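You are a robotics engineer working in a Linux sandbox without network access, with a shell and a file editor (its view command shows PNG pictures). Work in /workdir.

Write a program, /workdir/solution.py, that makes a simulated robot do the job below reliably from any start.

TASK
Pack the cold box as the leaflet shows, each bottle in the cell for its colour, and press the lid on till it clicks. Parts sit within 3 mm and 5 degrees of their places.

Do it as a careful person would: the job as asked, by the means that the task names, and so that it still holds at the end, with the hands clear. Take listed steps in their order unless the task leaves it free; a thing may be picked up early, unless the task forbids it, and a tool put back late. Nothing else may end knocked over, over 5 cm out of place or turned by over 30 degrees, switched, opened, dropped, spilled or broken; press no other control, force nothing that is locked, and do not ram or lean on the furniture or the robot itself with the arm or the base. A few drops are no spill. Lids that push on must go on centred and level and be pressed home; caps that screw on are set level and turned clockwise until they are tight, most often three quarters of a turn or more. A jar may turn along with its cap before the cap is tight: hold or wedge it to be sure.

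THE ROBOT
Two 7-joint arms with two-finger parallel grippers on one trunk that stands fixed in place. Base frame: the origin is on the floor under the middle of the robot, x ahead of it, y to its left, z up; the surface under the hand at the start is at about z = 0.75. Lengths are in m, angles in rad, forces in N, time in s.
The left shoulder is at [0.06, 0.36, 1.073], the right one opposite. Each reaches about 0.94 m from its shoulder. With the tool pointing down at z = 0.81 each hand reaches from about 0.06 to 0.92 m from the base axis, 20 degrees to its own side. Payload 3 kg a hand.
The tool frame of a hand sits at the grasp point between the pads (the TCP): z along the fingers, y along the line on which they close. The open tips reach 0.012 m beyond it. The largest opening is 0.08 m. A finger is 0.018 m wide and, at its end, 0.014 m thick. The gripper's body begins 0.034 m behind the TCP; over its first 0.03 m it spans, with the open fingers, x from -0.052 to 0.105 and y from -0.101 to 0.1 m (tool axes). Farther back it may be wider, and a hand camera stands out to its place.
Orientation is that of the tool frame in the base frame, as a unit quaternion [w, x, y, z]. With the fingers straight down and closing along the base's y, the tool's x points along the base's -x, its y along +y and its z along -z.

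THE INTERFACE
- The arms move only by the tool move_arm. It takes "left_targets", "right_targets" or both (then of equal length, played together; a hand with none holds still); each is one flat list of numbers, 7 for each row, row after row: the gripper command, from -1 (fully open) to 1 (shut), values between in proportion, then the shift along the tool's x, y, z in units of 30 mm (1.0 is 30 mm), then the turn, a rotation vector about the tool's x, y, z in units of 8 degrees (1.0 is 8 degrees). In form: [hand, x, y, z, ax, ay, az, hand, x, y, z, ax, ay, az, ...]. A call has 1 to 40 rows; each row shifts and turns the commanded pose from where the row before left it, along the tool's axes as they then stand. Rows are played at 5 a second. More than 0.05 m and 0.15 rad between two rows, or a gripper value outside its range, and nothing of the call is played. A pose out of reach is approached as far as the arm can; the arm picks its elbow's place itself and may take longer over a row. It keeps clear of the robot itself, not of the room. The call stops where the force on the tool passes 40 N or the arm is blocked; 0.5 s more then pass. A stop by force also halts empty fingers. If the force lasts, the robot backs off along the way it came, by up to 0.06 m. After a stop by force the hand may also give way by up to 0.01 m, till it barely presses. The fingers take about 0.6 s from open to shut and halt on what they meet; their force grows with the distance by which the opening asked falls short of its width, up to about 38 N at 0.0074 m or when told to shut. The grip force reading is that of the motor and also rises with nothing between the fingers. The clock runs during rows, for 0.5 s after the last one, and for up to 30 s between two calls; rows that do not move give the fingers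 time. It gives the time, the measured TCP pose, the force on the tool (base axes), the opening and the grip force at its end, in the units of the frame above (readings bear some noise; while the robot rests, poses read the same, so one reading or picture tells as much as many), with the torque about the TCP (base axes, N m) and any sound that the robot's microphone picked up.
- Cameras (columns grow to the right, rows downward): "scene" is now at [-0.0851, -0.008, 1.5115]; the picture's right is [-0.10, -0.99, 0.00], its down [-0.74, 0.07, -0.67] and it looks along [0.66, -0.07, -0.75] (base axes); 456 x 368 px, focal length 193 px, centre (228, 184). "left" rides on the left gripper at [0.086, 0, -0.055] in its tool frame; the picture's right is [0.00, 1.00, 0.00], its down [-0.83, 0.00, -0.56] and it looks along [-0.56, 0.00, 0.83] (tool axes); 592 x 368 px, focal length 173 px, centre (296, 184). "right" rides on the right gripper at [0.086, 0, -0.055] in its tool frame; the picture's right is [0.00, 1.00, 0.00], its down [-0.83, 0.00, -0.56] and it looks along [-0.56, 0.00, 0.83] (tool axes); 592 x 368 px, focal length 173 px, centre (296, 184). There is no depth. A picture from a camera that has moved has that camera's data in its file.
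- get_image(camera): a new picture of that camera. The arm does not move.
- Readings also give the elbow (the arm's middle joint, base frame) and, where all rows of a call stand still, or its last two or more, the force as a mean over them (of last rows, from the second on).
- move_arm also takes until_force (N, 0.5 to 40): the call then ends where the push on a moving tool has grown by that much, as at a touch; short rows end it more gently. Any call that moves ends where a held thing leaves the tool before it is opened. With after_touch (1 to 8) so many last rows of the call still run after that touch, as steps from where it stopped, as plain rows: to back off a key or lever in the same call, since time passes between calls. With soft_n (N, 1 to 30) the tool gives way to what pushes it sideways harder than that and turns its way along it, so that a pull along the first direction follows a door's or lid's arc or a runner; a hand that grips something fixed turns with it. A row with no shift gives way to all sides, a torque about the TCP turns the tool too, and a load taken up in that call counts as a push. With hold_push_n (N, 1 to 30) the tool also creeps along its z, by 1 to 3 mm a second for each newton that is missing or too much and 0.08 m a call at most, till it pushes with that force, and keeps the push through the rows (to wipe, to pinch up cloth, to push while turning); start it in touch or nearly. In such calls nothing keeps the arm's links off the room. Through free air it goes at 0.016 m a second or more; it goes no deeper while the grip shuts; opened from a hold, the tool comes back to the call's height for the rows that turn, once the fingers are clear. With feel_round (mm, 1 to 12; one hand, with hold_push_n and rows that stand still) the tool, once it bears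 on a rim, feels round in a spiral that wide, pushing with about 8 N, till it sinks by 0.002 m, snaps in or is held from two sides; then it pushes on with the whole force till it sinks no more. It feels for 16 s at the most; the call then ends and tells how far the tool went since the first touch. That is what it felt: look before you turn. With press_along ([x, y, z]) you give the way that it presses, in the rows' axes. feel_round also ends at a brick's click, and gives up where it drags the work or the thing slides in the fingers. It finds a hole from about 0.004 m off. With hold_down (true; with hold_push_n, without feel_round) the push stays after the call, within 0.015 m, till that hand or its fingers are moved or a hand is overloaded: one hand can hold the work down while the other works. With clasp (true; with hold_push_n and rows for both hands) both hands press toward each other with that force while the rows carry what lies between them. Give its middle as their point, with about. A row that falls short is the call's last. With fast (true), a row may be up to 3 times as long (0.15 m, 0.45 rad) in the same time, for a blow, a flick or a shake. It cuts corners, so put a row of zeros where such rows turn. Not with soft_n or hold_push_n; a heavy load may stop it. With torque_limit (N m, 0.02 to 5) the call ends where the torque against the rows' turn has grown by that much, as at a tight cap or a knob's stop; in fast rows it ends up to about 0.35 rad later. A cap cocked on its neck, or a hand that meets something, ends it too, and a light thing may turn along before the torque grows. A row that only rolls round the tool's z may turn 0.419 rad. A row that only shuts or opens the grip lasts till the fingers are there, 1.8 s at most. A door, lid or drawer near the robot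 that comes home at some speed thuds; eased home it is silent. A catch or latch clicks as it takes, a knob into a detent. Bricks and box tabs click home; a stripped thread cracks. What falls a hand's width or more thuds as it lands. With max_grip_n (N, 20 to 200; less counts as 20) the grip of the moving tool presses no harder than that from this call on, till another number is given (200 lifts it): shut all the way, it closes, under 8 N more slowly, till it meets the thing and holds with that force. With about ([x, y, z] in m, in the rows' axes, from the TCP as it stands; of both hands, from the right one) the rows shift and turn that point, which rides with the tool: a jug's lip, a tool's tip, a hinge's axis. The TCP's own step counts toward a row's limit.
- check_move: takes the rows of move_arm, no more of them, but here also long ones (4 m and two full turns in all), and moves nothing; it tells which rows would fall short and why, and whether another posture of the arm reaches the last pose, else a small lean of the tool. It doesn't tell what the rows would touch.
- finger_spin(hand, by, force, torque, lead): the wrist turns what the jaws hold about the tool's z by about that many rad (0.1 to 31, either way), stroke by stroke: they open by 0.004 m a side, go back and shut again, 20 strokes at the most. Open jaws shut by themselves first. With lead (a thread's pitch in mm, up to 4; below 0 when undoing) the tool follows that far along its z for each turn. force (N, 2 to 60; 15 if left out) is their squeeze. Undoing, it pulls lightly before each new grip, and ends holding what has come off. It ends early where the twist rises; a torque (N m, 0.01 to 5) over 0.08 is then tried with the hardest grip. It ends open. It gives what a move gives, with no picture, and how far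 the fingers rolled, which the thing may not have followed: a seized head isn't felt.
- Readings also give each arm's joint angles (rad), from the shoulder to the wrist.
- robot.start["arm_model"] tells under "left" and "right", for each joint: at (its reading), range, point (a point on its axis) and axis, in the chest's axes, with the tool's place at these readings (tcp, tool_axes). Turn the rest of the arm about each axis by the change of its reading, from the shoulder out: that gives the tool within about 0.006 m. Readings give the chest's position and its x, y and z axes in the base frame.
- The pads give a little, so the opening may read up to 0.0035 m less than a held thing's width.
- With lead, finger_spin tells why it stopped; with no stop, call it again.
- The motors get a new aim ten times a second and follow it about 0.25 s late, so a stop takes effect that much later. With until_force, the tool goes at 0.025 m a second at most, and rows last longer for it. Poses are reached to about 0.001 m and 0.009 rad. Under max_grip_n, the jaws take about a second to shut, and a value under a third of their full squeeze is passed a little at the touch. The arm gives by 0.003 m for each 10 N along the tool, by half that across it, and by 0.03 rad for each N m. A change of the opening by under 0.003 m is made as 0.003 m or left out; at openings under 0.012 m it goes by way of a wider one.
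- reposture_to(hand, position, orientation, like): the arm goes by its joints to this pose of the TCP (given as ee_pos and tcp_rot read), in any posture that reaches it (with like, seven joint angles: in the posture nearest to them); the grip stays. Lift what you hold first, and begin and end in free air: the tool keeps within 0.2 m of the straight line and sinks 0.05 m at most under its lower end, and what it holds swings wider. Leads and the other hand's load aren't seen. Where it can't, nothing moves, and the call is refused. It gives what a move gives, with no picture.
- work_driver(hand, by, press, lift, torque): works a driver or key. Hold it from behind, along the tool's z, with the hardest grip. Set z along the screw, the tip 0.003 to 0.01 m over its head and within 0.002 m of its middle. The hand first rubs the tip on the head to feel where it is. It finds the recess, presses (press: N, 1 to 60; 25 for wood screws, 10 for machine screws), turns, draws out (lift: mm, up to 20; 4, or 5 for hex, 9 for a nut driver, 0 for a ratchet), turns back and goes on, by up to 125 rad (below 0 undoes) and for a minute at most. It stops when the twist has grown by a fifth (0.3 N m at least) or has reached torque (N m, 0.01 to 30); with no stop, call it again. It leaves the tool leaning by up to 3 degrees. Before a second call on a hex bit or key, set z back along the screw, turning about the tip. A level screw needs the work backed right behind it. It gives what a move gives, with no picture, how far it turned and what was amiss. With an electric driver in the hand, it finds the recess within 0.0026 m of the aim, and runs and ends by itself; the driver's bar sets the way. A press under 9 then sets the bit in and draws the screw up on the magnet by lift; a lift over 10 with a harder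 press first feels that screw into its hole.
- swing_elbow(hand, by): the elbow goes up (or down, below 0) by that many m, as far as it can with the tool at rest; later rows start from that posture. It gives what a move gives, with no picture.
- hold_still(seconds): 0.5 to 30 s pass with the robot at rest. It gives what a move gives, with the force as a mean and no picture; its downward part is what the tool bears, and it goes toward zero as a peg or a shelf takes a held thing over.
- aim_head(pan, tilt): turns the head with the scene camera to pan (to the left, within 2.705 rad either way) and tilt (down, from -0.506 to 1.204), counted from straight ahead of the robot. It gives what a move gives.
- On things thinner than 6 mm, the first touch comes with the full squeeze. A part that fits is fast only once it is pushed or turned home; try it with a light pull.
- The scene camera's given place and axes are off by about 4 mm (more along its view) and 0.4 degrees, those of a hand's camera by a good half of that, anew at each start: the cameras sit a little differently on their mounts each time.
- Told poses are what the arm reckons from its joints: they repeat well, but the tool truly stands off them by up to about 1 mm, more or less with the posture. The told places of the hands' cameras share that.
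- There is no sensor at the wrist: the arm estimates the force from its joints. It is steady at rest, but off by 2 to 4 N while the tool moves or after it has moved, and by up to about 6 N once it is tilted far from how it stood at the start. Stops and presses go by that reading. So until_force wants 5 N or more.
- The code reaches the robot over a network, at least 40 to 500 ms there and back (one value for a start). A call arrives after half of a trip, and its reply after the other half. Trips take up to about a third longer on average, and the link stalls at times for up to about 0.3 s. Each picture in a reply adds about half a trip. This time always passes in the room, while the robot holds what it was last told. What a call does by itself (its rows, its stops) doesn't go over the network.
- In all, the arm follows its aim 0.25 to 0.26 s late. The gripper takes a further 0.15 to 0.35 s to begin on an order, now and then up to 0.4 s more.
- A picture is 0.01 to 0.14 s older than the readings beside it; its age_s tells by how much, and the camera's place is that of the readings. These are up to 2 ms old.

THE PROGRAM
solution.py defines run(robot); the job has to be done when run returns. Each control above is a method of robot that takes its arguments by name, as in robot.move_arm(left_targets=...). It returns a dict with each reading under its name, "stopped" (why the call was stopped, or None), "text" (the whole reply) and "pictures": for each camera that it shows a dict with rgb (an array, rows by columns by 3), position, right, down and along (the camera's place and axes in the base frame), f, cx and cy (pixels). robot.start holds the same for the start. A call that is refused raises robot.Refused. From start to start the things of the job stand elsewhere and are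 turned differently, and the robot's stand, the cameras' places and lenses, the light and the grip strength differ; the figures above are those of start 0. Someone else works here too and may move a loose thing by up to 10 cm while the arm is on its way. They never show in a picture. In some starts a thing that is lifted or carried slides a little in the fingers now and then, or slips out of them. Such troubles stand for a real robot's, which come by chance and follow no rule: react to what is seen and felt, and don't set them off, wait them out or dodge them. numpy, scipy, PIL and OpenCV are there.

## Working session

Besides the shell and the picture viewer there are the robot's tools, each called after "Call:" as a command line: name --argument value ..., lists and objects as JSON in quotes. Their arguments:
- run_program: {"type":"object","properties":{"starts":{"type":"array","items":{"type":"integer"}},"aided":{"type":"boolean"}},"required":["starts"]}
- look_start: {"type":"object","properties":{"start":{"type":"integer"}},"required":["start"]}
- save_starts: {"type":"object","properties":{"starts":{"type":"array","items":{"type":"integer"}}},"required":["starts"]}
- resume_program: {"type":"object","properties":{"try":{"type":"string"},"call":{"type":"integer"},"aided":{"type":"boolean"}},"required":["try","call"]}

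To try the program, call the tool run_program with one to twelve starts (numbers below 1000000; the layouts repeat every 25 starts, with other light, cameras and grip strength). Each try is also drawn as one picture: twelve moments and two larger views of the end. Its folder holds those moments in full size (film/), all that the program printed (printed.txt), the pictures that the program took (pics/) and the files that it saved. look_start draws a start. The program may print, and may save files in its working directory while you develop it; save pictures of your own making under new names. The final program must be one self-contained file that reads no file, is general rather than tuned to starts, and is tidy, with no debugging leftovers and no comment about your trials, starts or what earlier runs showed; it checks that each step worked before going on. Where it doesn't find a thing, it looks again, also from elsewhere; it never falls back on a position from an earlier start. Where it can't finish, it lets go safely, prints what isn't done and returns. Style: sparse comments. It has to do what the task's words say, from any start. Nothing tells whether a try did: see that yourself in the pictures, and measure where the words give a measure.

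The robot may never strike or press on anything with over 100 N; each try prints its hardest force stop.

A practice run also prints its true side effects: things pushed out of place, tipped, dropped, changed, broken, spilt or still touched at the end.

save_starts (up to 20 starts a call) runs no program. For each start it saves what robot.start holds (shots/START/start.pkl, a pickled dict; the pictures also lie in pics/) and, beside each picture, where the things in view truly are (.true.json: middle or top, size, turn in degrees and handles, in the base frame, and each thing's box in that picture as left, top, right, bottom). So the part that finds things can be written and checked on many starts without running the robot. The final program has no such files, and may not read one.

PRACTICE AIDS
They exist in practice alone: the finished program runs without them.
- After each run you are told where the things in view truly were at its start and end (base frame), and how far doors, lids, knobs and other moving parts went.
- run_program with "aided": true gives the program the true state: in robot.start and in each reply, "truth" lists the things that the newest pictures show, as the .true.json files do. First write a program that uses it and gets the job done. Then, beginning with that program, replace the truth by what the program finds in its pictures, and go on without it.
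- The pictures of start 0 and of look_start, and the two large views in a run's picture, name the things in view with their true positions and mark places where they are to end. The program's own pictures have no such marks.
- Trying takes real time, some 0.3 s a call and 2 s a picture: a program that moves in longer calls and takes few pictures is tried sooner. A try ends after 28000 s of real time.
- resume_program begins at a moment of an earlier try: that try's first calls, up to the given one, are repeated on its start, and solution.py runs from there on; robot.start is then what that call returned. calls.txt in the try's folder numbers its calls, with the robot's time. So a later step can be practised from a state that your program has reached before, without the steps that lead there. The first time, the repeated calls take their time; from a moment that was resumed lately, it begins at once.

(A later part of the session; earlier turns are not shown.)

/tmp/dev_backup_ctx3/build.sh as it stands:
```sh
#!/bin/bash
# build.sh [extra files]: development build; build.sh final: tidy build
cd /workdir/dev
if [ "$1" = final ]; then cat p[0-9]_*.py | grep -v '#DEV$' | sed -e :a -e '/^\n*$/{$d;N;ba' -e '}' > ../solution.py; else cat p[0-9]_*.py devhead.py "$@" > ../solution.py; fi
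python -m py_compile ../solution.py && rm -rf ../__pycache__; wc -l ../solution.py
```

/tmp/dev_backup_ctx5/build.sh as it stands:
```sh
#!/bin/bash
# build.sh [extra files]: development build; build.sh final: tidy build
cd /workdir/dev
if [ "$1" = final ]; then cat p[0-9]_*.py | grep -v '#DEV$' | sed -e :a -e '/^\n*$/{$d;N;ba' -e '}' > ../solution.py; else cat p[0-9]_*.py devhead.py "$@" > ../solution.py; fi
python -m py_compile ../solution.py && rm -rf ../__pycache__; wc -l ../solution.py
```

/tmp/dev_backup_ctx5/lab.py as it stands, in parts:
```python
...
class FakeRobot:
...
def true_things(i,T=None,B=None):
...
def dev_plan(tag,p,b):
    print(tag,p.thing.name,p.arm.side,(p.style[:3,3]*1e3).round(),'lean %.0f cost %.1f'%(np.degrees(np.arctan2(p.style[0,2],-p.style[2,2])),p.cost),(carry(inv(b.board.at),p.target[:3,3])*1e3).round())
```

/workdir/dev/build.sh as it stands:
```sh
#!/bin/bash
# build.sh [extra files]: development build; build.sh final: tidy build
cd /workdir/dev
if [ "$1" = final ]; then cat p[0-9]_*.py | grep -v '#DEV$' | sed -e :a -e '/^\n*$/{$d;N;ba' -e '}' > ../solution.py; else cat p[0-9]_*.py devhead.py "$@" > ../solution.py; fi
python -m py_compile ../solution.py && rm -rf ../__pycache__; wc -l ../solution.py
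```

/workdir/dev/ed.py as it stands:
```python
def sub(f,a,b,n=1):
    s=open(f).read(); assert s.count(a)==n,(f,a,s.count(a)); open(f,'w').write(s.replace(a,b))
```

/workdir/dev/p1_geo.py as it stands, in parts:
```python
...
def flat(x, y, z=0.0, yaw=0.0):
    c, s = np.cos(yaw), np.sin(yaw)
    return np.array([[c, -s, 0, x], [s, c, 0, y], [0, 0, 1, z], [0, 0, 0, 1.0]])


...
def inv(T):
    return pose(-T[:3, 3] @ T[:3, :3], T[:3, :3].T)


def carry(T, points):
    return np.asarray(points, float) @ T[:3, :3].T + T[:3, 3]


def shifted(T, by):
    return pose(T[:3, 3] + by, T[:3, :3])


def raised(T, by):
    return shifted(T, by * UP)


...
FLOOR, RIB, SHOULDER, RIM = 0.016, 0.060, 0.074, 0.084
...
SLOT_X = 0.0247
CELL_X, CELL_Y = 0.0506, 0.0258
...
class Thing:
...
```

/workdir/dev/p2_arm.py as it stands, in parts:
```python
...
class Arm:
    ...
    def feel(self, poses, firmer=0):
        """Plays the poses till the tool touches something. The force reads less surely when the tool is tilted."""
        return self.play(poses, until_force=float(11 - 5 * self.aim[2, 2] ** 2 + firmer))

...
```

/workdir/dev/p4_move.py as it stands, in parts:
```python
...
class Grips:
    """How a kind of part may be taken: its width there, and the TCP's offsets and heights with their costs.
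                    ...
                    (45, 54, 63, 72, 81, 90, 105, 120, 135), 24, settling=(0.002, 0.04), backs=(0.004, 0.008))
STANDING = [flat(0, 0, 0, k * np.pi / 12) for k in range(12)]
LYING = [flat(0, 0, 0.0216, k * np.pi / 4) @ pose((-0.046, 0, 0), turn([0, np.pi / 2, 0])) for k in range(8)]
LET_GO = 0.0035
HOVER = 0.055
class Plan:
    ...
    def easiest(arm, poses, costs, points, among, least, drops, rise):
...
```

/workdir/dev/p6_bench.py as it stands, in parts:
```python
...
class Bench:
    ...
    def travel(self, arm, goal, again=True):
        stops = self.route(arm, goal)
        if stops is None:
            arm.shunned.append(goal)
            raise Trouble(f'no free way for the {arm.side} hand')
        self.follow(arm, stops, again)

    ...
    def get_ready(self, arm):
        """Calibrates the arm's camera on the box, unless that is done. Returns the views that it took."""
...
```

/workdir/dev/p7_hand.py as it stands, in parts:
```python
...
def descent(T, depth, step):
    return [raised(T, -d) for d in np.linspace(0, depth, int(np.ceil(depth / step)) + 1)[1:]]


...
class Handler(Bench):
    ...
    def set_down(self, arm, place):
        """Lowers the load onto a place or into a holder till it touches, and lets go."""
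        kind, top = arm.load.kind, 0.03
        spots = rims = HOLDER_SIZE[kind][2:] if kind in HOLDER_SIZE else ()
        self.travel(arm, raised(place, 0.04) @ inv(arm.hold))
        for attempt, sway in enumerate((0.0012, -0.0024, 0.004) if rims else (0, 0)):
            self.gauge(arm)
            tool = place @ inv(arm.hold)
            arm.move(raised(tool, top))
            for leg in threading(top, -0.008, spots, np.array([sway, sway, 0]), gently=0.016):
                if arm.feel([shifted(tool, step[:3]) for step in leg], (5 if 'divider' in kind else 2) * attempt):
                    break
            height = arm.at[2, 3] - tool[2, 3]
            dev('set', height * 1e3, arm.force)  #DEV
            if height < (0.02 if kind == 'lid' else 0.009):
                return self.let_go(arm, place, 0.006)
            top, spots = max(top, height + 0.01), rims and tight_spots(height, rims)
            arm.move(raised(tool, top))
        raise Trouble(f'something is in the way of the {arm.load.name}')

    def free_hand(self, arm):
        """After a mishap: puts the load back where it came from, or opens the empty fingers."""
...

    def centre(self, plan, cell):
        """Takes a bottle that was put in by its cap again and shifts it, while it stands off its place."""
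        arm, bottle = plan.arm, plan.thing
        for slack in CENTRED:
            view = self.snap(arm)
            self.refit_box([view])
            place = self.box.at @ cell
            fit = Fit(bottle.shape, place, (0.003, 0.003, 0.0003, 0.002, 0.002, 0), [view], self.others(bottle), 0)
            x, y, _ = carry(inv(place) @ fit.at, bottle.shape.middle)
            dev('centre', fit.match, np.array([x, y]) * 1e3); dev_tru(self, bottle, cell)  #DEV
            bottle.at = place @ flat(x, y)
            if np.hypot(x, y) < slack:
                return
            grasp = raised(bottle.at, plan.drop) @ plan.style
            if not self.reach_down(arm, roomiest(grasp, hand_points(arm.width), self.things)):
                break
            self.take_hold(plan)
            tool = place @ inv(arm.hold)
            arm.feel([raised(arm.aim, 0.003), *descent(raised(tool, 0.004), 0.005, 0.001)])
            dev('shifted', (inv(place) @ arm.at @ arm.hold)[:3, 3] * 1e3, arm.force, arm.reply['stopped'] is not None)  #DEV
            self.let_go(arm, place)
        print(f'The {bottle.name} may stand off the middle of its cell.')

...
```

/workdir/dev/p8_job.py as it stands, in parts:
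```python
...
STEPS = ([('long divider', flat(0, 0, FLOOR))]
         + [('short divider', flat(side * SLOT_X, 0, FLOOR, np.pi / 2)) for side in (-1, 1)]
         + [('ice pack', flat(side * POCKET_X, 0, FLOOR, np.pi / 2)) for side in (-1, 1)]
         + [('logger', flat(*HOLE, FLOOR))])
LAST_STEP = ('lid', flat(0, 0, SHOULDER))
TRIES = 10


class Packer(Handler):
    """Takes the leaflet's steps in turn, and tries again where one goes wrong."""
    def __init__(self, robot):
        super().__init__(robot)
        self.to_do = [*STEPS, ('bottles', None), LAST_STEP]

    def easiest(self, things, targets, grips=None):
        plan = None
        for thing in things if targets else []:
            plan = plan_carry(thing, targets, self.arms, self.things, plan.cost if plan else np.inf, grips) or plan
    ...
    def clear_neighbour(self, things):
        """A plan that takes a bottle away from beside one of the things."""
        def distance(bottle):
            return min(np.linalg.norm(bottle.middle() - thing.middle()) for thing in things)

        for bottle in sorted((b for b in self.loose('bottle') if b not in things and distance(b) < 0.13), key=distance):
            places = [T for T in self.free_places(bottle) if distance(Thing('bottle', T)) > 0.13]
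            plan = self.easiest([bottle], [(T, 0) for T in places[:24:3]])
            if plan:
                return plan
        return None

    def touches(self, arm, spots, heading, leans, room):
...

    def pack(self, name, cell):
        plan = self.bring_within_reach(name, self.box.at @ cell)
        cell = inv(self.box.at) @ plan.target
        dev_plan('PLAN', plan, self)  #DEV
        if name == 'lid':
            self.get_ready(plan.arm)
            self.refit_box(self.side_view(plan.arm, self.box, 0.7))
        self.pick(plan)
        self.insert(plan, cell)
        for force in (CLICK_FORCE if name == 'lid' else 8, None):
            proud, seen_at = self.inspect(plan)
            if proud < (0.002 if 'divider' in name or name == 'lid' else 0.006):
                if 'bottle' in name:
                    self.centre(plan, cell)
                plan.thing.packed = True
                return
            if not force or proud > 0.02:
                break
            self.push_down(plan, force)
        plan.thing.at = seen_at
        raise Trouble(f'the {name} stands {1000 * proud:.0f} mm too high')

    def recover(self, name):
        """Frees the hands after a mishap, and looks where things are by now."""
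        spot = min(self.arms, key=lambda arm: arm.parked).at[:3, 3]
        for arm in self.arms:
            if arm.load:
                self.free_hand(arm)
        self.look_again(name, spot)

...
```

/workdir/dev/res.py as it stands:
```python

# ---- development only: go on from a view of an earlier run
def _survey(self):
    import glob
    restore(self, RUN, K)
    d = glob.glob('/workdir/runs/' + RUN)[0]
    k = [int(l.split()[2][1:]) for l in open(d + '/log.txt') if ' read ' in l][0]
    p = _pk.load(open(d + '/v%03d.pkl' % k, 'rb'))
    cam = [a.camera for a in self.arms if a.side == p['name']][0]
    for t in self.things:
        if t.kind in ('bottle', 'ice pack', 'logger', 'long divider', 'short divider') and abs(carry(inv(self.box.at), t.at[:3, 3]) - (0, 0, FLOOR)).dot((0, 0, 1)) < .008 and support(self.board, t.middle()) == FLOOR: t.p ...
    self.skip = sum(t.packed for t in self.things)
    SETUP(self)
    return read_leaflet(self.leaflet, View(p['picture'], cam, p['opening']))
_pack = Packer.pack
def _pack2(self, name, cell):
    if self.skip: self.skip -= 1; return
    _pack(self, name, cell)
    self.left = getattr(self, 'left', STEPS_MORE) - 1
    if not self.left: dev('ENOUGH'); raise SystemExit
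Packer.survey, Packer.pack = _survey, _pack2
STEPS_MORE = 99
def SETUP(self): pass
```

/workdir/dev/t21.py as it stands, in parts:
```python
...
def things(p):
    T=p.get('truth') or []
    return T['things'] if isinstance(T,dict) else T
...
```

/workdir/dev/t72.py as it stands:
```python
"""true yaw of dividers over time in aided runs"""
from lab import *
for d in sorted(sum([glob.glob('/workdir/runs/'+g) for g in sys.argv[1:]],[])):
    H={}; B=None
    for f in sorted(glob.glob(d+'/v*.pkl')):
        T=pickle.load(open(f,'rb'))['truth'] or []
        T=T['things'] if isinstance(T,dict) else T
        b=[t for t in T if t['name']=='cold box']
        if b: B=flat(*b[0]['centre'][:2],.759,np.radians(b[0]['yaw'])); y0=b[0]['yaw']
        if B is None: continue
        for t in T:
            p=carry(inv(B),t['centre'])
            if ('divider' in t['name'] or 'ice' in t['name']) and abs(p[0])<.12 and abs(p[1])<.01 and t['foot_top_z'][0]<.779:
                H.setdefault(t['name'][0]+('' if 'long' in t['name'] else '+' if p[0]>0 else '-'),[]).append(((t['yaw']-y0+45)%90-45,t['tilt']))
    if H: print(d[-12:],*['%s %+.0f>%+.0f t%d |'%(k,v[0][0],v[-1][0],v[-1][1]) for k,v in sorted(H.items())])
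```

```bash
cd /workdir/dev; python - <<'E'
from ed import sub
sub('p7_hand.py', """    def centre(self, plan, cell):
        \"\"\"Takes a bottle that was put in by its cap again and shifts it, while it stands off its place.\"\"\"
        arm, bottle = plan.arm, plan.thing
""", """    def centre(self, plan, cell, nudges=()):
        \"\"\"Takes a bottle that was put in by its cap again and shifts it, while it stands off its place.

        The nudges are places along the box, counted from that of the bottle, by way of which it goes.
        \"\"\"
        arm, bottle = plan.arm, plan.thing
""")
sub('p7_hand.py', """            if np.hypot(x, y) < slack:
                return
""", """            if np.hypot(x, y) < slack and not nudges:
                return
""")
sub('p7_hand.py', """            tool = place @ inv(arm.hold)
            arm.feel([raised(arm.aim, 0.003), *descent(raised(tool, 0.004), 0.005, 0.001)])
""", """            tool = raised(place @ inv(arm.hold), 0.004)
            detour, nudges = [shifted(tool, nudge * self.box.at[:3, 0]) for nudge in np.repeat(nudges, 4)], ()
            arm.feel([raised(arm.aim, 0.003), *detour, *descent(tool, 0.005, 0.001)])
""")
sub('p8_job.py', """        self.to_do = [*STEPS, ('bottles', None), LAST_STEP]

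""", """        self.to_do = [*STEPS, ('bottles', None), LAST_STEP]
        self.filled = []
        self.jolted = False

""")
sub('p8_job.py', """    def pack(self, name, cell):
        plan =""", """    def realign(self):
        \"\"\"Nudges the short dividers straight with the middle bottles, and centres all bottles anew.\"\"\"
        for bottle, cell in sorted(self.filled, key=lambda entry: abs(entry[1][0, 3])):
            plan = self.easiest([bottle], [(self.box.at @ cell, 0)], IN_THE_CELL)
            if plan:
                dev_plan('AGAIN', plan, self)  #DEV
                self.get_ready(plan.arm)
                plan.arm.width = plan.grips.width + 2 * LET_GO
                self.travel(plan.arm, raised(plan.target @ plan.style, HOVER))
                self.centre(plan, inv(self.box.at) @ plan.target, () if abs(cell[0, 3]) > SLOT_X else (PLAY, -PLAY))

    def pack(self, name, cell):
        if name == 'lid' and self.jolted:
            self.jolted = False
            self.realign()
        plan =""")
sub('p8_job.py', """                    self.centre(plan, cell)
                plan.thing.packed""", """                    self.centre(plan, cell)
                    self.filled.append((plan.thing, cell))
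                plan.thing.packed""")
sub('p8_job.py', """        for arm in self.arms:
            if arm.load:
                self.free_hand(arm)
        self.look_again""", """        self.jolted |= name != 'lid' and (np.abs(carry(inv(self.box.at), spot)[:2]) < (0.16, 0.09)).all()
        for arm in self.arms:
            if arm.load:
                self.free_hand(arm)
        self.look_again""")
sub('p8_job.py', """TRIES = 10
""", """TRIES = 10
PLAY = 0.0017  # between a middle bottle and the short dividers
""")
sub('p4_move.py', """STANDING = [""", """IN_THE_CELL = Grips(0.0294, [(0, 0)], [(0.0865, 0)], (0, 12, 24, 36), 24, drops=(0, 0.004), gape=0.004)
STANDING = [""")
sub('p8_job.py', """            plan = self.easiest([bottle], [(T, 0) for T in places[:24:3]])
            if plan:
                return plan
        return None
""", """            plan = self.easiest([bottle], [(T, 0) for T in places[:24:3]])
            if plan:
                return plan
        return None
""")
E
cat > t77.py <<'E'
from lab import *
for i in range(25):
    b=Packer(FakeRobot(i)); T=true_things(i)
    b.box,b.board,b.backdrop=T[:3]; b.things=[t for t in T if t.kind in('box','board','backdrop','leaflet','lid')]
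    for name,cell in STEPS: b.things.append(Thing(name,b.box.at@cell))
    C=[flat(c*CELL_X,r*CELL_Y,FLOOR) for r in(1,-1) for c in(-1,0,1)]; Bs=[Thing('bottle',b.box.at@c,'pink') for c in C]; b.things+=Bs
    out=[]
    for t,c in zip(Bs,C):
        p=b.easiest([t],[(b.box.at@c,0)],IN_THE_CELL); out.append(p and '%s%.1f/%d'%(p.arm.side[0],p.cost,p.drop*1e3))
    print(i,*out)
E
python t77.py
```

```text
0 l0.4/0 l0.2/0 r0.2/0 l0.2/0 l0.2/0 r0.2/0
1 l0.2/0 l0.2/0 l0.3/0 l0.2/0 l0.3/0 l0.3/0
2 l1.6/0 l1.3/0 r0.4/0 l0.5/0 l0.5/0 l0.2/0
3 l0.4/0 l0.2/0 r0.2/0 l0.2/0 l0.2/0 r0.2/0
4 l0.2/0 l0.2/0 l0.3/0 l0.3/0 l0.3/0 l0.4/0
5 l0.2/0 l0.2/0 l0.2/0 l0.2/0 l0.2/0 r0.2/0
6 r0.7/0 r0.3/0 r0.2/0 r0.5/0 r0.2/0 r0.2/0
7 r0.4/0 r0.2/0 r0.2/0 l0.2/0 r0.2/0 r0.2/0
8 l0.4/0 l0.2/0 r0.2/0 l0.2/0 l0.2/0 r0.2/0
9 l0.4/0 l0.2/0 r0.2/0 l0.2/0 l0.2/0 r0.2/0
10 l0.2/0 l0.2/0 r0.2/0 l0.2/0 r0.2/0 r0.2/0
11 l1.3/0 r0.4/0 r0.2/0 l0.5/0 l0.2/0 r0.2/0
12 l0.2/0 l0.2/0 l0.2/0 l0.2/0 l0.2/0 r0.2/0
13 r0.7/0 r0.3/0 r0.2/0 r0.5/0 r0.2/0 r0.2/0
14 r0.7/0 r0.3/0 r0.2/0 r0.5/0 r0.2/0 r0.2/0
15 l0.4/0 l0.2/0 r0.2/0 l0.2/0 l0.2/0 r0.2/0
16 l0.2/0 l0.2/0 l0.3/0 l0.3/0 l0.3/0 l0.4/0
17 l0.4/0 l0.4/0 l0.2/0 l0.2/0 l0.2/0 l0.2/0
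18 r0.4/0 r0.2/0 r0.2/0 l0.2/0 r0.2/0 r0.2/0
19 l0.4/0 l0.2/0 r0.2/0 l0.2/0 l0.2/0 r0.2/0
20 r0.7/0 r0.3/0 r0.2/0 r0.5/0 r0.2/0 r0.2/0
21 l0.2/0 l0.2/0 l0.3/0 l0.3/0 l0.3/0 l0.4/0
22 l0.4/0 l0.4/0 l0.2/0 l0.2/0 l0.2/0 l0.2/0
23 l0.2/0 l0.2/0 l0.2/0 l0.2/0 l0.2/0 l0.3/0
24 r0.4/0 r0.2/0 r0.2/0 l0.2/0 r0.2/0 r0.2/0
```

```bash
cd /workdir/dev; cat > x.py <<'E'
RUN, K, STEPS_MORE = '066_start160', 119, 1
def SETUP(self):
    self.jolted = True
    C = [flat(c * CELL_X, r * CELL_Y, FLOOR) for r in (1, -1) for c in (-1, 0, 1)]
    for t in self.things:
        if t.kind == 'bottle': self.filled.append((t, min(C, key=lambda c: np.linalg.norm((self.box.at @ c - t.at)[:3, 3]))))
E
./build.sh res.py x.py
```

```text
2480 ../solution.py
```

Call:
resume_program --try "066_start160" --call 420 --aided true

```text
start 160: the program ran to its end; ended at 975 s after 68 calls; force stops 0; side effects: none; picture: runs/069_start160/film.png
truly, at the start (base frame, m): long divider middle [0.521, 0.18, 0.787], turned -90.0 degrees; short divider middle [0.465, 0.245, 0.787], turned -90.0 degrees; short divider middle [0.465, 0.115, 0.787], turned -90.0 degrees; ice pack middle [0.498, -0.085, 0.802], turned -90.0 degrees; ice pack middle [0.498, -0.165, 0.802], turned -90.0 degrees; pink yoghurt bottle middle [0.686, -0.125, 0.805], turned -90.0 degrees; yellow yoghurt bottle middle [0.455, -0.319, 0.771], turned -179.0 degrees; green yoghurt bottle middle [0.608, -0.05, 0.805], turned -90.0 degrees; yellow yoghurt bottle middle [0.686, -0.05, 0.805], turned -90.0 degrees; green yoghurt bottle middle [0.701, -0.33, 0.796], turned 42.0 degrees; pink yoghurt bottle middle [0.661, -0.209, 0.805], turned -179.0 degrees; temperature logger middle [0.508, 0.005, 0.803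], turned -90.0 degrees; cold box lid middle [0.639, 0.458, 0.795], turned 104.0 degrees; woven sack middle [0.942, 0.255, 1.122]; cold box leaflet middle [0.861, -0.201, 0.883], turned -89.0 degrees; cold box middle [0.645, 0.15, 0.801], turned -90.0 degrees
truly, at the end (base frame, m): cold box lid middle [0.646, 0.149, 0.869], turned 90.0 degrees; cold box middle [0.646, 0.149, 0.801], turned -90.0 degrees; packing board middle [0.583, 0.15, 0.767], turned -90.0 degrees; woven sack middle [0.942, 0.255, 1.122]
```

```bash
cd /workdir/runs/069_start160; cat log.txt | grep -v "KEY\|hop" | cut -c1-130; cd /workdir/dev; python t72.py '069*'; python t51.py '069*' | head -1
```

```text
  0.0 #0 v-1 read [1.0 3.0] [9.3 9.7 9.4]
  0.0 #0 v-1 read [0.0 1.0] [9.6 9.4 8.9]
  0.0 #0 v-1 AGAIN yellow bottle left [0.0 0.0 86.5] lean 0 skew 0 drop 0 cost 0.226 from [0.1 25.4 15.7] tilt 0.203 to [0.5 25.8 
838.6 #3 v0 centre 0.849 [-0.0 1.1]
838.6 #3 v0    true [-0.6 2.3 -0.0] tilt 0 span -0 boxerr [-0.5 -0.5 0.1 -2.0 0.9 4.3]
845.3 #6 v0 shut 29.2 36.1 [-0.0 -1.0 86.0]
848.9 #7 v0 shifted [-0.0 -1.0 -0.3] [-1.0 0.1 2.1] False
851.9 #10 v1 centre 0.805 [-0.4 0.0]
851.9 #10 v1    true [-0.6 0.8 -0.0] tilt 0 span -0 boxerr [-0.4 -0.5 -0.1 -1.1 0.6 4.8]
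851.9 #10 v1 AGAIN green bottle right [0.0 0.0 86.5] lean 0 skew 0 drop 0 cost 0.215 from [1.9 -25.3 15.8] tilt 0.192 to [0.7 -26.
861.0 #13 v2 centre 0.787 [-0.3 -1.3]
861.0 #13 v2    true [-0.1 -1.3 -0.0] tilt 0 span -0 boxerr [-0.3 0.5 0.0 3.1 0.4 2.4]
866.8 #16 v2 shut 28.9 35.8 [0.1 0.0 87.3]
870.4 #17 v2 shifted [0.5 0.1 -0.1] [-1.1 -0.5 2.7] False
873.5 #20 v3 centre 0.827 [0.4 -0.4]
873.5 #20 v3    true [0.6 -0.6 -0.0] tilt 0 span -0 boxerr [-0.1 0.4 -0.2 3.0 0.4 2.8]
873.5 #20 v3 AGAIN pink bottle left [0.0 0.0 86.5] lean 0 skew -30 drop 0 cost 0.231 from [-49.6 25.5 16.1] tilt 0.25 to [-49.8 25
883.9 #23 v4 centre 0.786 [-1.9 2.7]
883.9 #23 v4    true [-3.0 3.3 -0.0] tilt 0 span -0 boxerr [-0.4 -0.5 -0.3 -2.1 0.3 4.0]
890.2 #26 v4 shut 28.9 35.6 [-0.3 -0.1 86.4]
892.1 #27 v4 shifted [-0.1 -0.6 -0.4] [-0.5 1.1 1.0] False
895.1 #30 v5 centre 0.792 [-0.3 0.3]
895.1 #30 v5    true [-0.1 0.4 -0.0] tilt 0 span -0 boxerr [-0.4 -0.5 -0.2 -2.1 1.0 3.8]
895.1 #30 v5 AGAIN pink bottle right [0.0 0.0 86.5] lean 0 skew 0 drop 0 cost 0.215 from [51.2 -25.7 15.6] tilt 0.258 to [51.3 -26
903.9 #33 v6 centre 0.83 [1.2 -0.6]
903.9 #33 v6    true [1.0 -0.1 -0.0] tilt 0 span -0 boxerr [-0.2 0.4 -0.4 4.3 0.8 2.8]
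903.9 #33 v6 AGAIN green bottle right [0.0 0.0 86.5] lean 0 skew 0 drop 0 cost 0.216 from [52.6 25.9 16.1] tilt 0.101 to [51.4 25.
906.9 #35 v7 centre 0.833 [-0.9 -1.2]
906.9 #35 v7    true [-0.1 -0.4 -0.0] tilt 0 span -0 boxerr [-0.3 0.5 -0.3 2.6 -0.8 2.1]
906.9 #35 v7 AGAIN yellow bottle left [0.0 0.0 86.5] lean 0 skew -30 drop 0 cost 0.238 from [-49.9 -26.1 15.7] tilt 0.275 to [-49.
917.0 #38 v8 centre 0.831 [0.4 0.0]
917.0 #38 v8    true [-0.4 0.1 -0.0] tilt 0 span -0 boxerr [-0.5 -0.4 0.2 2.1 0.1 3.1]
917.0 #38 v8 PLAN lid left [0.0 0.0 68.0] lean 0 skew 0 drop 0 cost 0.312 from [-307.9 -5.9 -0.1] tilt 0.541 to [0.5 -1.0 74.3]
928.0 #44 v11 refit lid [93.1 93.7] 539 [0.5 -0.3 0.6 -4.4 4.3 2.0] 324 324 1
934.2 #47 v11 shut 14.6 35.7 [0.1 0.1 67.5]
942.1 #53 v12 gauge 0.927 183 [0.2 -0.6 -0.3 -1.8 3.4 0.9] 117 far 116 [0.2 -0.6 -0.3 -1.8 3.4 0.9] 25.2
943.3 #55 v13 gauge 0.921 184 [-0.2 -0.6 -0.1 -2.0 4.0 0.6] 116 far 116 [-0.3 -0.6 -0.1 -1.9 4.1 0.6] 25.2
943.3 #55 v13    true [-2.0 1.0 23.0] tilt 0 span 1 boxerr [-0.6 0.2 -0.4 1.9 -1.2 4.8]
962.2 #61 v13 down [0.1 -0.0 2.2] [-1.0 0.0 -0.1] True
962.2 #62 v14 gauge 0.921 183 [-0.0 -0.6 -0.1 -3.1 4.9 0.1] 117 far 117 [-0.0 -0.6 -0.1 -3.0 4.9 0.1] 25.2
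962.2 #62 v14 slope -3.74 [0.2 -0.1 2.2]
962.2 #62 v14    true [0.0 0.0 1.0] tilt 0 span 0 boxerr [-0.6 -0.8 -0.4 1.9 -1.2 4.8]
967.3 #63 v14 SOUND heard snap
967.3 #63 v14 press [-4.1 1.3 3.5] snap
974.8 #68 v16 check lid 0.886 479 [1.1 0.6 0.9 4.3 2.8 -1.2] [0.4 0.3 0.3 1.3 1.1 0.9] 1
974.8 #68 v16    true [-0.0 -0.0 -0.0] tilt 0 span 0 boxerr [-0.6 -0.8 -0.4 1.9 -1.2 4.8]
974.8 #68 v16 ENOUGH
069_start160 i+ +0>+0 t0 | i- +0>+0 t0 | l +0>+0 t0 | s+ -3>-3 t0 | s- +6>+1 t0 |
69_start160 -0.4, 0.2| -1.0, 0.2|  1.4, 0.2| -0.4,-0.2|  0.0, 0.8| -0.6, 0.8| [0.646, 0.149, 0.801] -90.0
```

```bash
cd /workdir/dev; mkdir -p ../keep/v070; cp p*.py ../keep/v070/; ./build.sh
```

```text
2451 ../solution.py
```

Call:
run_program --starts '[163,164,165,166,167,168,169,170,171,172,173,174]' --aided true

```text
start 163: the program ran to its end; ended at 662 s after 342 calls; force stops 0; side effects: none; picture: runs/070_start163/film.png
truly, at the start (base frame, m): long divider middle [0.708, 0.042, 0.787], turned -135.0 degrees; short divider middle [0.714, 0.127, 0.787], turned -135.0 degrees; short divider middle [0.622, 0.035, 0.787], turned -135.0 degrees; ice pack middle [0.504, -0.129, 0.802], turned -135.0 degrees; ice pack middle [0.448, -0.186, 0.802], turned -135.0 degrees; pink yoghurt bottle middle [0.609, -0.291, 0.805], turned -135.0 degrees; yellow yoghurt bottle middle [0.472, -0.308, 0.805], turned 32.0 degrees; green yoghurt bottle middle [0.602, -0.147, 0.805], turned 59.0 degrees; yellow yoghurt bottle middle [0.694, -0.245, 0.805], turned -88.0 degrees; green yoghurt bottle middle [0.605, -0.435, 0.789], turned 19.0 degrees; pink yoghurt bottle middle [0.569, -0.223, 0.805], turned -158.0 degrees; temperature logger middle [0.575, -0.073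, 0.803], turned -135.0 degrees; cold box lid middle [0.89, 0.25, 0.795], turned 44.0 degrees; cold box leaflet middle [0.709, -0.499, 0.883], turned -136.0 degrees; packing board middle [0.73, -0.023, 0.767], turned -135.0 degrees; cold box middle [0.774, -0.067, 0.801], turned -135.0 degrees
truly, at the end (base frame, m): cold box lid middle [0.774, -0.066, 0.869], turned -135.0 degrees; cold box leaflet middle [0.709, -0.499, 0.883], turned -136.0 degrees
The box is packed and shut.

start 164: the program ran to its end; ended at 791 s after 345 calls; force stops 0; side effects: none; picture: runs/070_start164/film.png
truly, at the start (base frame, m): long divider middle [0.708, 0.042, 0.787], turned -135.0 degrees; short divider middle [0.714, 0.127, 0.787], turned -135.0 degrees; short divider middle [0.622, 0.035, 0.787], turned -135.0 degrees; ice pack middle [0.504, -0.129, 0.802], turned -135.0 degrees; ice pack middle [0.448, -0.186, 0.802], turned -135.0 degrees; pink yoghurt bottle middle [0.609, -0.291, 0.805], turned -135.0 degrees; yellow yoghurt bottle middle [0.389, -0.338, 0.771], turned -45.0 degrees; green yoghurt bottle middle [0.615, -0.17, 0.805], turned -99.0 degrees; yellow yoghurt bottle middle [0.682, -0.228, 0.805], turned -132.0 degrees; green yoghurt bottle middle [0.54, -0.37, 0.805], turned 138.0 degrees; pink yoghurt bottle middle [0.509, -0.253, 0.805], turned 126.0 degrees; temperature logger middle [0.575, -0.073, 0.803], turned -135.0 degrees; cold box lid middle [0.948, 0.178, 0.795], turned -12.0 degrees; packing board middle [0.73, -0.023, 0.767], turned -135.0 degrees; cold box middle [0.774, -0.067, 0.801], turned -135.0 degrees; cold box leaflet middle [0.724, -0.51, 0.883], turned -137.0 degrees
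truly, at the end (base frame, m): ice pack middle [0.851, 0.008, 0.818], turned 45.0 degrees; ice pack middle [0.7, -0.143, 0.818], turned -135.0 degrees; pink yoghurt bottle middle [0.829, -0.049, 0.821], turned 150.0 degrees; yellow yoghurt bottle middle [0.793, -0.013, 0.821], turned -34.0 degrees; green yoghurt bottle middle [0.759, -0.122, 0.821], turned -99.0 degrees; yellow yoghurt bottle middle [0.794, -0.086, 0.821], turned -132.0 degrees; green yoghurt bottle middle [0.758, -0.05, 0.821], turned 138.0 degrees; pink yoghurt bottle middle [0.722, -0.086, 0.821], turned 111.0 degrees; cold box lid middle [0.776, -0.067, 0.869], turned 45.0 degrees; cold box leaflet middle [0.724, -0.51, 0.883], turned -137.0 degrees
The box is packed and shut.

start 165: the program ran to its end; ended at 850 s after 384 calls; force stops 0; side effects: none; picture: runs/070_start165/film.png
truly, at the start (base frame, m): long divider middle [0.672, 0.148, 0.787], turned -135.0 degrees; short divider middle [0.679, 0.233, 0.787], turned -135.0 degrees; short divider middle [0.587, 0.142, 0.787], turned -135.0 degrees; ice pack middle [0.469, -0.023, 0.802], turned -135.0 degrees; ice pack middle [0.412, -0.08, 0.802], turned -135.0 degrees; pink yoghurt bottle middle [0.573, -0.184, 0.805], turned -135.0 degrees; yellow yoghurt bottle middle [0.514, -0.118, 0.805], turned 167.0 degrees; green yoghurt bottle middle [0.494, 0.062, 0.805], turned -148.0 degrees; yellow yoghurt bottle middle [0.627, -0.131, 0.805], turned -135.0 degrees; green yoghurt bottle middle [0.456, -0.336, 0.796], turned 100.0 degrees; pink yoghurt bottle middle [0.287, -0.154, 0.771], turned -43.0 degrees; temperature logger middle [0.54, 0.033, 0.803], turned -135.0 degrees; cold box lid middle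 [0.902, 0.289, 0.795], turned -7.0 degrees; cold box leaflet middle [0.655, -0.372, 0.883], turned -133.0 degrees; packing board middle [0.695, 0.083, 0.767], turned -135.0 degrees; cold box middle [0.739, 0.039, 0.801], turned -135.0 degrees
truly, at the end (base frame, m): cold box lid middle [0.74, 0.038, 0.869], turned 45.0 degrees; cold box leaflet middle [0.655, -0.372, 0.883], turned -133.0 degrees
Trying again: the ice pack did not come up.
Trying again: the ice pack did not come up.
The box is packed and shut.

start 166: the program ran to its end; ended at 600 s after 304 calls; force stops 0; side effects: none; picture: runs/070_start166/film.png
truly, at the start (base frame, m): long divider middle [0.371, 0.53, 0.787], turned -90.0 degrees; short divider middle [0.315, 0.595, 0.787], turned -90.0 degrees; short divider middle [0.315, 0.465, 0.787], turned -90.0 degrees; ice pack middle [0.348, 0.265, 0.802], turned -90.0 degrees; ice pack middle [0.348, 0.185, 0.802], turned -90.0 degrees; pink yoghurt bottle middle [0.625, 0.233, 0.79], turned 163.0 degrees; yellow yoghurt bottle middle [0.44, 0.048, 0.771], turned 1.0 degrees; green yoghurt bottle middle [0.398, 0.313, 0.805], turned -89.0 degrees; yellow yoghurt bottle middle [0.575, 0.319, 0.805], turned -11.0 degrees; green yoghurt bottle middle [0.568, 0.12, 0.805], turned -178.0 degrees; pink yoghurt bottle middle [0.501, 0.232, 0.805], turned -14.0 degrees; temperature logger middle [0.358, 0.355, 0.803], turned -90.0 degrees; cold box lid middle [0.449, 0.812, 0.795], turned -70.0 degrees; cold box middle [0.495, 0.5, 0.801], turned -90.0 degrees; packing board middle [0.433, 0.5, 0.767], turned -90.0 degrees; cold box leaflet middle [0.742, 0.147, 0.883], turned -90.0 degrees
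truly, at the end (base frame, m): cold box lid middle [0.496, 0.501, 0.869], turned -90.0 degrees; cold box middle [0.496, 0.501, 0.801], turned -90.0 degrees; packing board middle [0.433, 0.5, 0.767], turned -90.0 degrees; woven sack middle [0.792, 0.605, 1.122]
The box is packed and shut.

start 167: the program ran to its end; ended at 646 s after 346 calls; force stops 0; side effects: none; picture: runs/070_start167/film.png
truly, at the start (base frame, m): long divider middle [0.708, 0.183, 0.787], turned -135.0 degrees; short divider middle [0.714, 0.269, 0.787], turned -135.0 degrees; short divider middle [0.622, 0.177, 0.787], turned -135.0 degrees; ice pack middle [0.504, 0.012, 0.802], turned -135.0 degrees; ice pack middle [0.448, -0.044, 0.802], turned -135.0 degrees; pink yoghurt bottle middle [0.491, -0.285, 0.796], turned -63.0 degrees; yellow yoghurt bottle middle [0.542, -0.095, 0.805], turned 141.0 degrees; green yoghurt bottle middle [0.532, 0.114, 0.805], turned -33.0 degrees; yellow yoghurt bottle middle [0.632, -0.259, 0.797], turned -131.0 degrees; green yoghurt bottle middle [0.556, -0.202, 0.805], turned -135.0 degrees; pink yoghurt bottle middle [0.4, -0.071, 0.805], turned 176.0 degrees; temperature logger middle [0.575, 0.069, 0.803], turned -135.0 degrees; cold box lid middle [0.901, 0.381, 0.795], turned -138.0 degrees; cold box leaflet middle [0.694, -0.338, 0.883], turned -135.0 degrees; packing board middle [0.73, 0.118, 0.767], turned -135.0 degrees; cold box middle [0.774, 0.074, 0.801], turned -135.0 degrees
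truly, at the end (base frame, m): cold box lid middle [0.774, 0.073, 0.869], turned -135.0 degrees
Trying again: the fingers did not get down to the yellow bottle.
The box is packed and shut.

start 168: the program ran to its end; ended at 705 s after 325 calls; force stops 0; side effects: none; picture: runs/070_start168/film.png
truly, at the start (base frame, m): long divider middle [0.672, 0.077, 0.787], turned -135.0 degrees; short divider middle [0.679, 0.163, 0.787], turned -135.0 degrees; short divider middle [0.587, 0.071, 0.787], turned -135.0 degrees; ice pack middle [0.469, -0.094, 0.802], turned -135.0 degrees; ice pack middle [0.412, -0.151, 0.802], turned -135.0 degrees; pink yoghurt bottle middle [0.617, -0.241, 0.805], turned -47.0 degrees; yellow yoghurt bottle middle [0.373, -0.326, 0.771], turned 131.0 degrees; green yoghurt bottle middle [0.337, -0.163, 0.805], turned 110.0 degrees; yellow yoghurt bottle middle [0.652, -0.191, 0.805], turned -39.0 degrees; green yoghurt bottle middle [0.566, -0.314, 0.805], turned 111.0 degrees; pink yoghurt bottle middle [0.518, -0.2, 0.805], turned -135.0 degrees; temperature logger middle [0.54, -0.037, 0.803], turned -135.0 degrees; cold box lid middle [0.947, 0.267, 0.795], turned 147.0 degrees; cold box leaflet middle [0.659, -0.444, 0.883], turned -135.0 degrees; packing board middle [0.695, 0.012, 0.767], turned -135.0 degrees; cold box middle [0.739, -0.032, 0.801], turned -135.0 degrees
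truly, at the end (base frame, m): cold box lid middle [0.74, -0.032, 0.869], turned -135.0 degrees; cold box leaflet middle [0.659, -0.444, 0.883], turned -135.0 degrees
The box is packed and shut.

start 169: the program ran to its end; ended at 728 s after 331 calls; force stops 0; side effects: none; picture: runs/070_start169/film.png
truly, at the start (base frame, m): long divider middle [0.672, 0.148, 0.787], turned -135.0 degrees; short divider middle [0.679, 0.233, 0.787], turned -135.0 degrees; short divider middle [0.587, 0.142, 0.787], turned -135.0 degrees; ice pack middle [0.469, -0.023, 0.802], turned -135.0 degrees; ice pack middle [0.412, -0.08, 0.802], turned -135.0 degrees; pink yoghurt bottle middle [0.573, -0.184, 0.805], turned -135.0 degrees; yellow yoghurt bottle middle [0.402, -0.27, 0.771], turned -42.0 degrees; green yoghurt bottle middle [0.495, 0.081, 0.805], turned -150.0 degrees; yellow yoghurt bottle middle [0.627, -0.131, 0.805], turned -135.0 degrees; green yoghurt bottle middle [0.52, -0.237, 0.805], turned -135.0 degrees; pink yoghurt bottle middle [0.385, -0.158, 0.805], turned 121.0 degrees; temperature logger middle [0.54, 0.033, 0.803], turned -135.0 degrees; cold box lid middle [0.964, 0.33, 0.795], turned -62.0 degrees; cold box leaflet middle [0.678, -0.396, 0.883], turned -133.0 degrees; packing board middle [0.695, 0.083, 0.767], turned -135.0 degrees; cold box middle [0.739, 0.039, 0.801], turned -135.0 degrees
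truly, at the end (base frame, m): cold box lid middle [0.738, 0.039, 0.869], turned 45.0 degrees; cold box leaflet middle [0.678, -0.396, 0.883], turned -133.0 degrees
The box is packed and shut.

start 170: the program ran to its end; ended at 892 s after 379 calls; force stops 0; side effects: none; picture: runs/070_start170/film.png
truly, at the start (base frame, m): long divider middle [0.708, 0.042, 0.787], turned -135.0 degrees; short divider middle [0.714, 0.127, 0.787], turned -135.0 degrees; short divider middle [0.622, 0.035, 0.787], turned -135.0 degrees; ice pack middle [0.504, -0.129, 0.802], turned -135.0 degrees; ice pack middle [0.448, -0.186, 0.802], turned -135.0 degrees; pink yoghurt bottle middle [0.609, -0.291, 0.805], turned -135.0 degrees; yellow yoghurt bottle middle [0.517, -0.298, 0.805], turned 48.0 degrees; green yoghurt bottle middle [0.439, -0.264, 0.805], turned 132.0 degrees; yellow yoghurt bottle middle [0.726, -0.3, 0.795], turned 153.0 degrees; green yoghurt bottle middle [0.537, -0.378, 0.805], turned -35.0 degrees; pink yoghurt bottle middle [0.321, -0.256, 0.771], turned -45.0 degrees; temperature logger middle [0.575, -0.073, 0.803], turned -135.0 degrees; cold box lid middle [0.949, 0.229, 0.795], turned -124.0 degrees; cold box leaflet middle [0.695, -0.479, 0.883], turned -135.0 degrees; packing board middle [0.73, -0.023, 0.767], turned -135.0 degrees
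truly, at the end (base frame, m): cold box lid middle [0.775, -0.067, 0.869], turned 45.0 degrees; cold box leaflet middle [0.695, -0.479, 0.883], turned -135.0 degrees
Trying again: the right hand did not get through (stopped in row 40 (right hand): the held thing left the tool; the commanded pose is now the measured one).
The box is packed and shut.

start 171: the program ran to its end; ended at 670 s after 377 calls; force stops 0; side effects: none; picture: runs/070_start171/film.png
truly, at the start (base frame, m): long divider middle [0.371, 0.53, 0.787], turned -90.0 degrees; short divider middle [0.315, 0.595, 0.787], turned -90.0 degrees; short divider middle [0.315, 0.465, 0.787], turned -90.0 degrees; ice pack middle [0.348, 0.265, 0.802], turned -90.0 degrees; ice pack middle [0.348, 0.185, 0.802], turned -90.0 degrees; pink yoghurt bottle middle [0.605, 0.342, 0.796], turned 85.0 degrees; yellow yoghurt bottle middle [0.418, 0.125, 0.805], turned -55.0 degrees; green yoghurt bottle middle [0.445, 0.294, 0.805], turned -118.0 degrees; yellow yoghurt bottle middle [0.536, 0.3, 0.805], turned -90.0 degrees; green yoghurt bottle middle [0.554, 0.12, 0.805], turned -12.0 degrees; pink yoghurt bottle middle [0.486, 0.222, 0.805], turned -78.0 degrees; temperature logger middle [0.358, 0.355, 0.803], turned -90.0 degrees; cold box lid middle [0.392, 0.818, 0.795], turned -65.0 degrees; cold box middle [0.495, 0.5, 0.801], turned -90.0 degrees; packing board middle [0.433, 0.5, 0.767], turned -90.0 degrees; cold box leaflet middle [0.742, 0.148, 0.883], turned -91.0 degrees
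truly, at the end (base frame, m): cold box lid middle [0.495, 0.5, 0.869], turned -89.0 degrees; cold box middle [0.495, 0.5, 0.801], turned -89.0 degrees; packing board middle [0.433, 0.5, 0.767], turned -90.0 degrees; woven sack middle [0.792, 0.605, 1.122]
Trying again: the green bottle did not come up.
Trying again: no free way for the pink bottle.
The box is packed and shut.

start 172: the program ran to its end; ended at 213 s after 100 calls; force stops 0; side effects: none; picture: runs/070_start172/film.png
truly, at the start (base frame, m): long divider middle [0.708, 0.183, 0.787], turned -135.0 degrees; short divider middle [0.714, 0.269, 0.787], turned -135.0 degrees; short divider middle [0.622, 0.177, 0.787], turned -135.0 degrees; ice pack middle [0.504, 0.012, 0.802], turned -135.0 degrees; ice pack middle [0.448, -0.044, 0.802], turned -135.0 degrees; pink yoghurt bottle middle [0.487, -0.307, 0.796], turned 21.0 degrees; yellow yoghurt bottle middle [0.467, -0.141, 0.805], turned 166.0 degrees; green yoghurt bottle middle [0.562, -0.053, 0.805], turned -37.0 degrees; yellow yoghurt bottle middle [0.672, -0.119, 0.805], turned 149.0 degrees; green yoghurt bottle middle [0.582, -0.193, 0.805], turned -26.0 degrees; pink yoghurt bottle middle [0.534, 0.098, 0.805], turned -34.0 degrees; temperature logger middle [0.575, 0.069, 0.803], turned -135.0 degrees; cold box lid middle [0.957, 0.311, 0.795], turned -80.0 degrees; cold box leaflet middle [0.694, -0.338, 0.883], turned -135.0 degrees; cold box middle [0.774, 0.074, 0.801], turned -135.0 degrees; packing board middle [0.73, 0.118, 0.767], turned -135.0 degrees
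truly, at the end (base frame, m): long divider middle [0.775, 0.076, 0.803], turned -135.0 degrees; short divider middle [0.731, 0.23, 0.787], turned -156.0 degrees; short divider middle [0.622, 0.177, 0.787], turned -135.0 degrees; ice pack middle [0.504, 0.012, 0.802], turned -135.0 degrees; ice pack middle [0.448, -0.044, 0.802], turned -135.0 degrees; pink yoghurt bottle middle [0.487, -0.307, 0.796], turned 21.0 degrees; yellow yoghurt bottle middle [0.467, -0.141, 0.805], turned 166.0 degrees; green yoghurt bottle middle [0.562, -0.053, 0.805], turned -37.0 degrees; yellow yoghurt bottle middle [0.672, -0.119, 0.805], turned 149.0 degrees; green yoghurt bottle middle [0.582, -0.193, 0.805], turned -26.0 degrees; pink yoghurt bottle middle [0.534, 0.098, 0.805], turned -34.0 degrees; cold box lid middle [0.957, 0.311, 0.795], turned -80.0 degrees
Trying again: the left hand did not get through (stopped in row 8 (left hand): the held thing left the tool; the commanded pose is now the measured one).
Trying again: the short divider is not where it was.
Trying again: the short divider is not where it was.
Trying again: the short divider is not where it was.
Trying again: the short divider is not where it was.
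Trying again: the short divider is not where it was.
Trying again: the short divider is not where it was.
Trying again: the short divider is not where it was.
Trying again: the short divider is not where it was.
Stopped: the short divider is not where it was. Not done: short divider, short divider, ice pack, ice pack, logger, pink bottle, yellow bottle, green bottle, yellow bottle, green bottle, pink bottle, lid.

start 173: the program ran to its end; ended at 512 s after 286 calls; force stops 0; side effects: none; picture: runs/070_start173/film.png
truly, at the start (base frame, m): long divider middle [0.421, 0.53, 0.787], turned -90.0 degrees; short divider middle [0.365, 0.595, 0.787], turned -90.0 degrees; short divider middle [0.365, 0.465, 0.787], turned -90.0 degrees; ice pack middle [0.398, 0.265, 0.802], turned -90.0 degrees; ice pack middle [0.398, 0.185, 0.802], turned -90.0 degrees; pink yoghurt bottle middle [0.586, 0.225, 0.805], turned -90.0 degrees; yellow yoghurt bottle middle [0.508, 0.15, 0.805], turned -90.0 degrees; green yoghurt bottle middle [0.498, 0.255, 0.805], turned 3.0 degrees; yellow yoghurt bottle middle [0.586, 0.3, 0.805], turned -90.0 degrees; green yoghurt bottle middle [0.613, 0.04, 0.796], turned -51.0 degrees; pink yoghurt bottle middle [0.425, 0.131, 0.805], turned -126.0 degrees; temperature logger middle [0.408, 0.355, 0.803], turned -90.0 degrees; cold box lid middle [0.543, 0.841, 0.795], turned 82.0 degrees; cold box middle [0.545, 0.5, 0.801], turned -90.0 degrees; packing board middle [0.483, 0.5, 0.767], turned -90.0 degrees
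truly, at the end (base frame, m): cold box lid middle [0.545, 0.5, 0.869], turned 90.0 degrees; cold box middle [0.545, 0.5, 0.801], turned -90.0 degrees; packing board middle [0.483, 0.5, 0.767], turned -90.0 degrees
The box is packed and shut.

start 174: the program ran to its end; ended at 605 s after 313 calls; force stops 0; side effects: none; picture: runs/070_start174/film.png
truly, at the start (base frame, m): long divider middle [0.672, 0.077, 0.787], turned -135.0 degrees; short divider middle [0.679, 0.163, 0.787], turned -135.0 degrees; short divider middle [0.587, 0.071, 0.787], turned -135.0 degrees; ice pack middle [0.469, -0.094, 0.802], turned -135.0 degrees; ice pack middle [0.412, -0.151, 0.802], turned -135.0 degrees; pink yoghurt bottle middle [0.573, -0.255, 0.805], turned -135.0 degrees; yellow yoghurt bottle middle [0.438, -0.257, 0.805], turned -11.0 degrees; green yoghurt bottle middle [0.583, -0.125, 0.805], turned -40.0 degrees; yellow yoghurt bottle middle [0.626, -0.202, 0.805], turned -135.0 degrees; green yoghurt bottle middle [0.417, -0.353, 0.771], turned 134.0 degrees; pink yoghurt bottle middle [0.339, -0.175, 0.805], turned -128.0 degrees; temperature logger middle [0.54, -0.037, 0.803], turned -135.0 degrees; cold box lid middle [0.91, 0.21, 0.795], turned 135.0 degrees; cold box leaflet middle [0.651, -0.443, 0.883], turned -136.0 degrees; packing board middle [0.695, 0.012, 0.767], turned -135.0 degrees; cold box middle [0.739, -0.032, 0.801], turned -135.0 degrees
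truly, at the end (base frame, m): cold box lid middle [0.738, -0.033, 0.869], turned -135.0 degrees; cold box leaflet middle [0.651, -0.443, 0.883], turned -136.0 degrees
The box is packed and shut.
```

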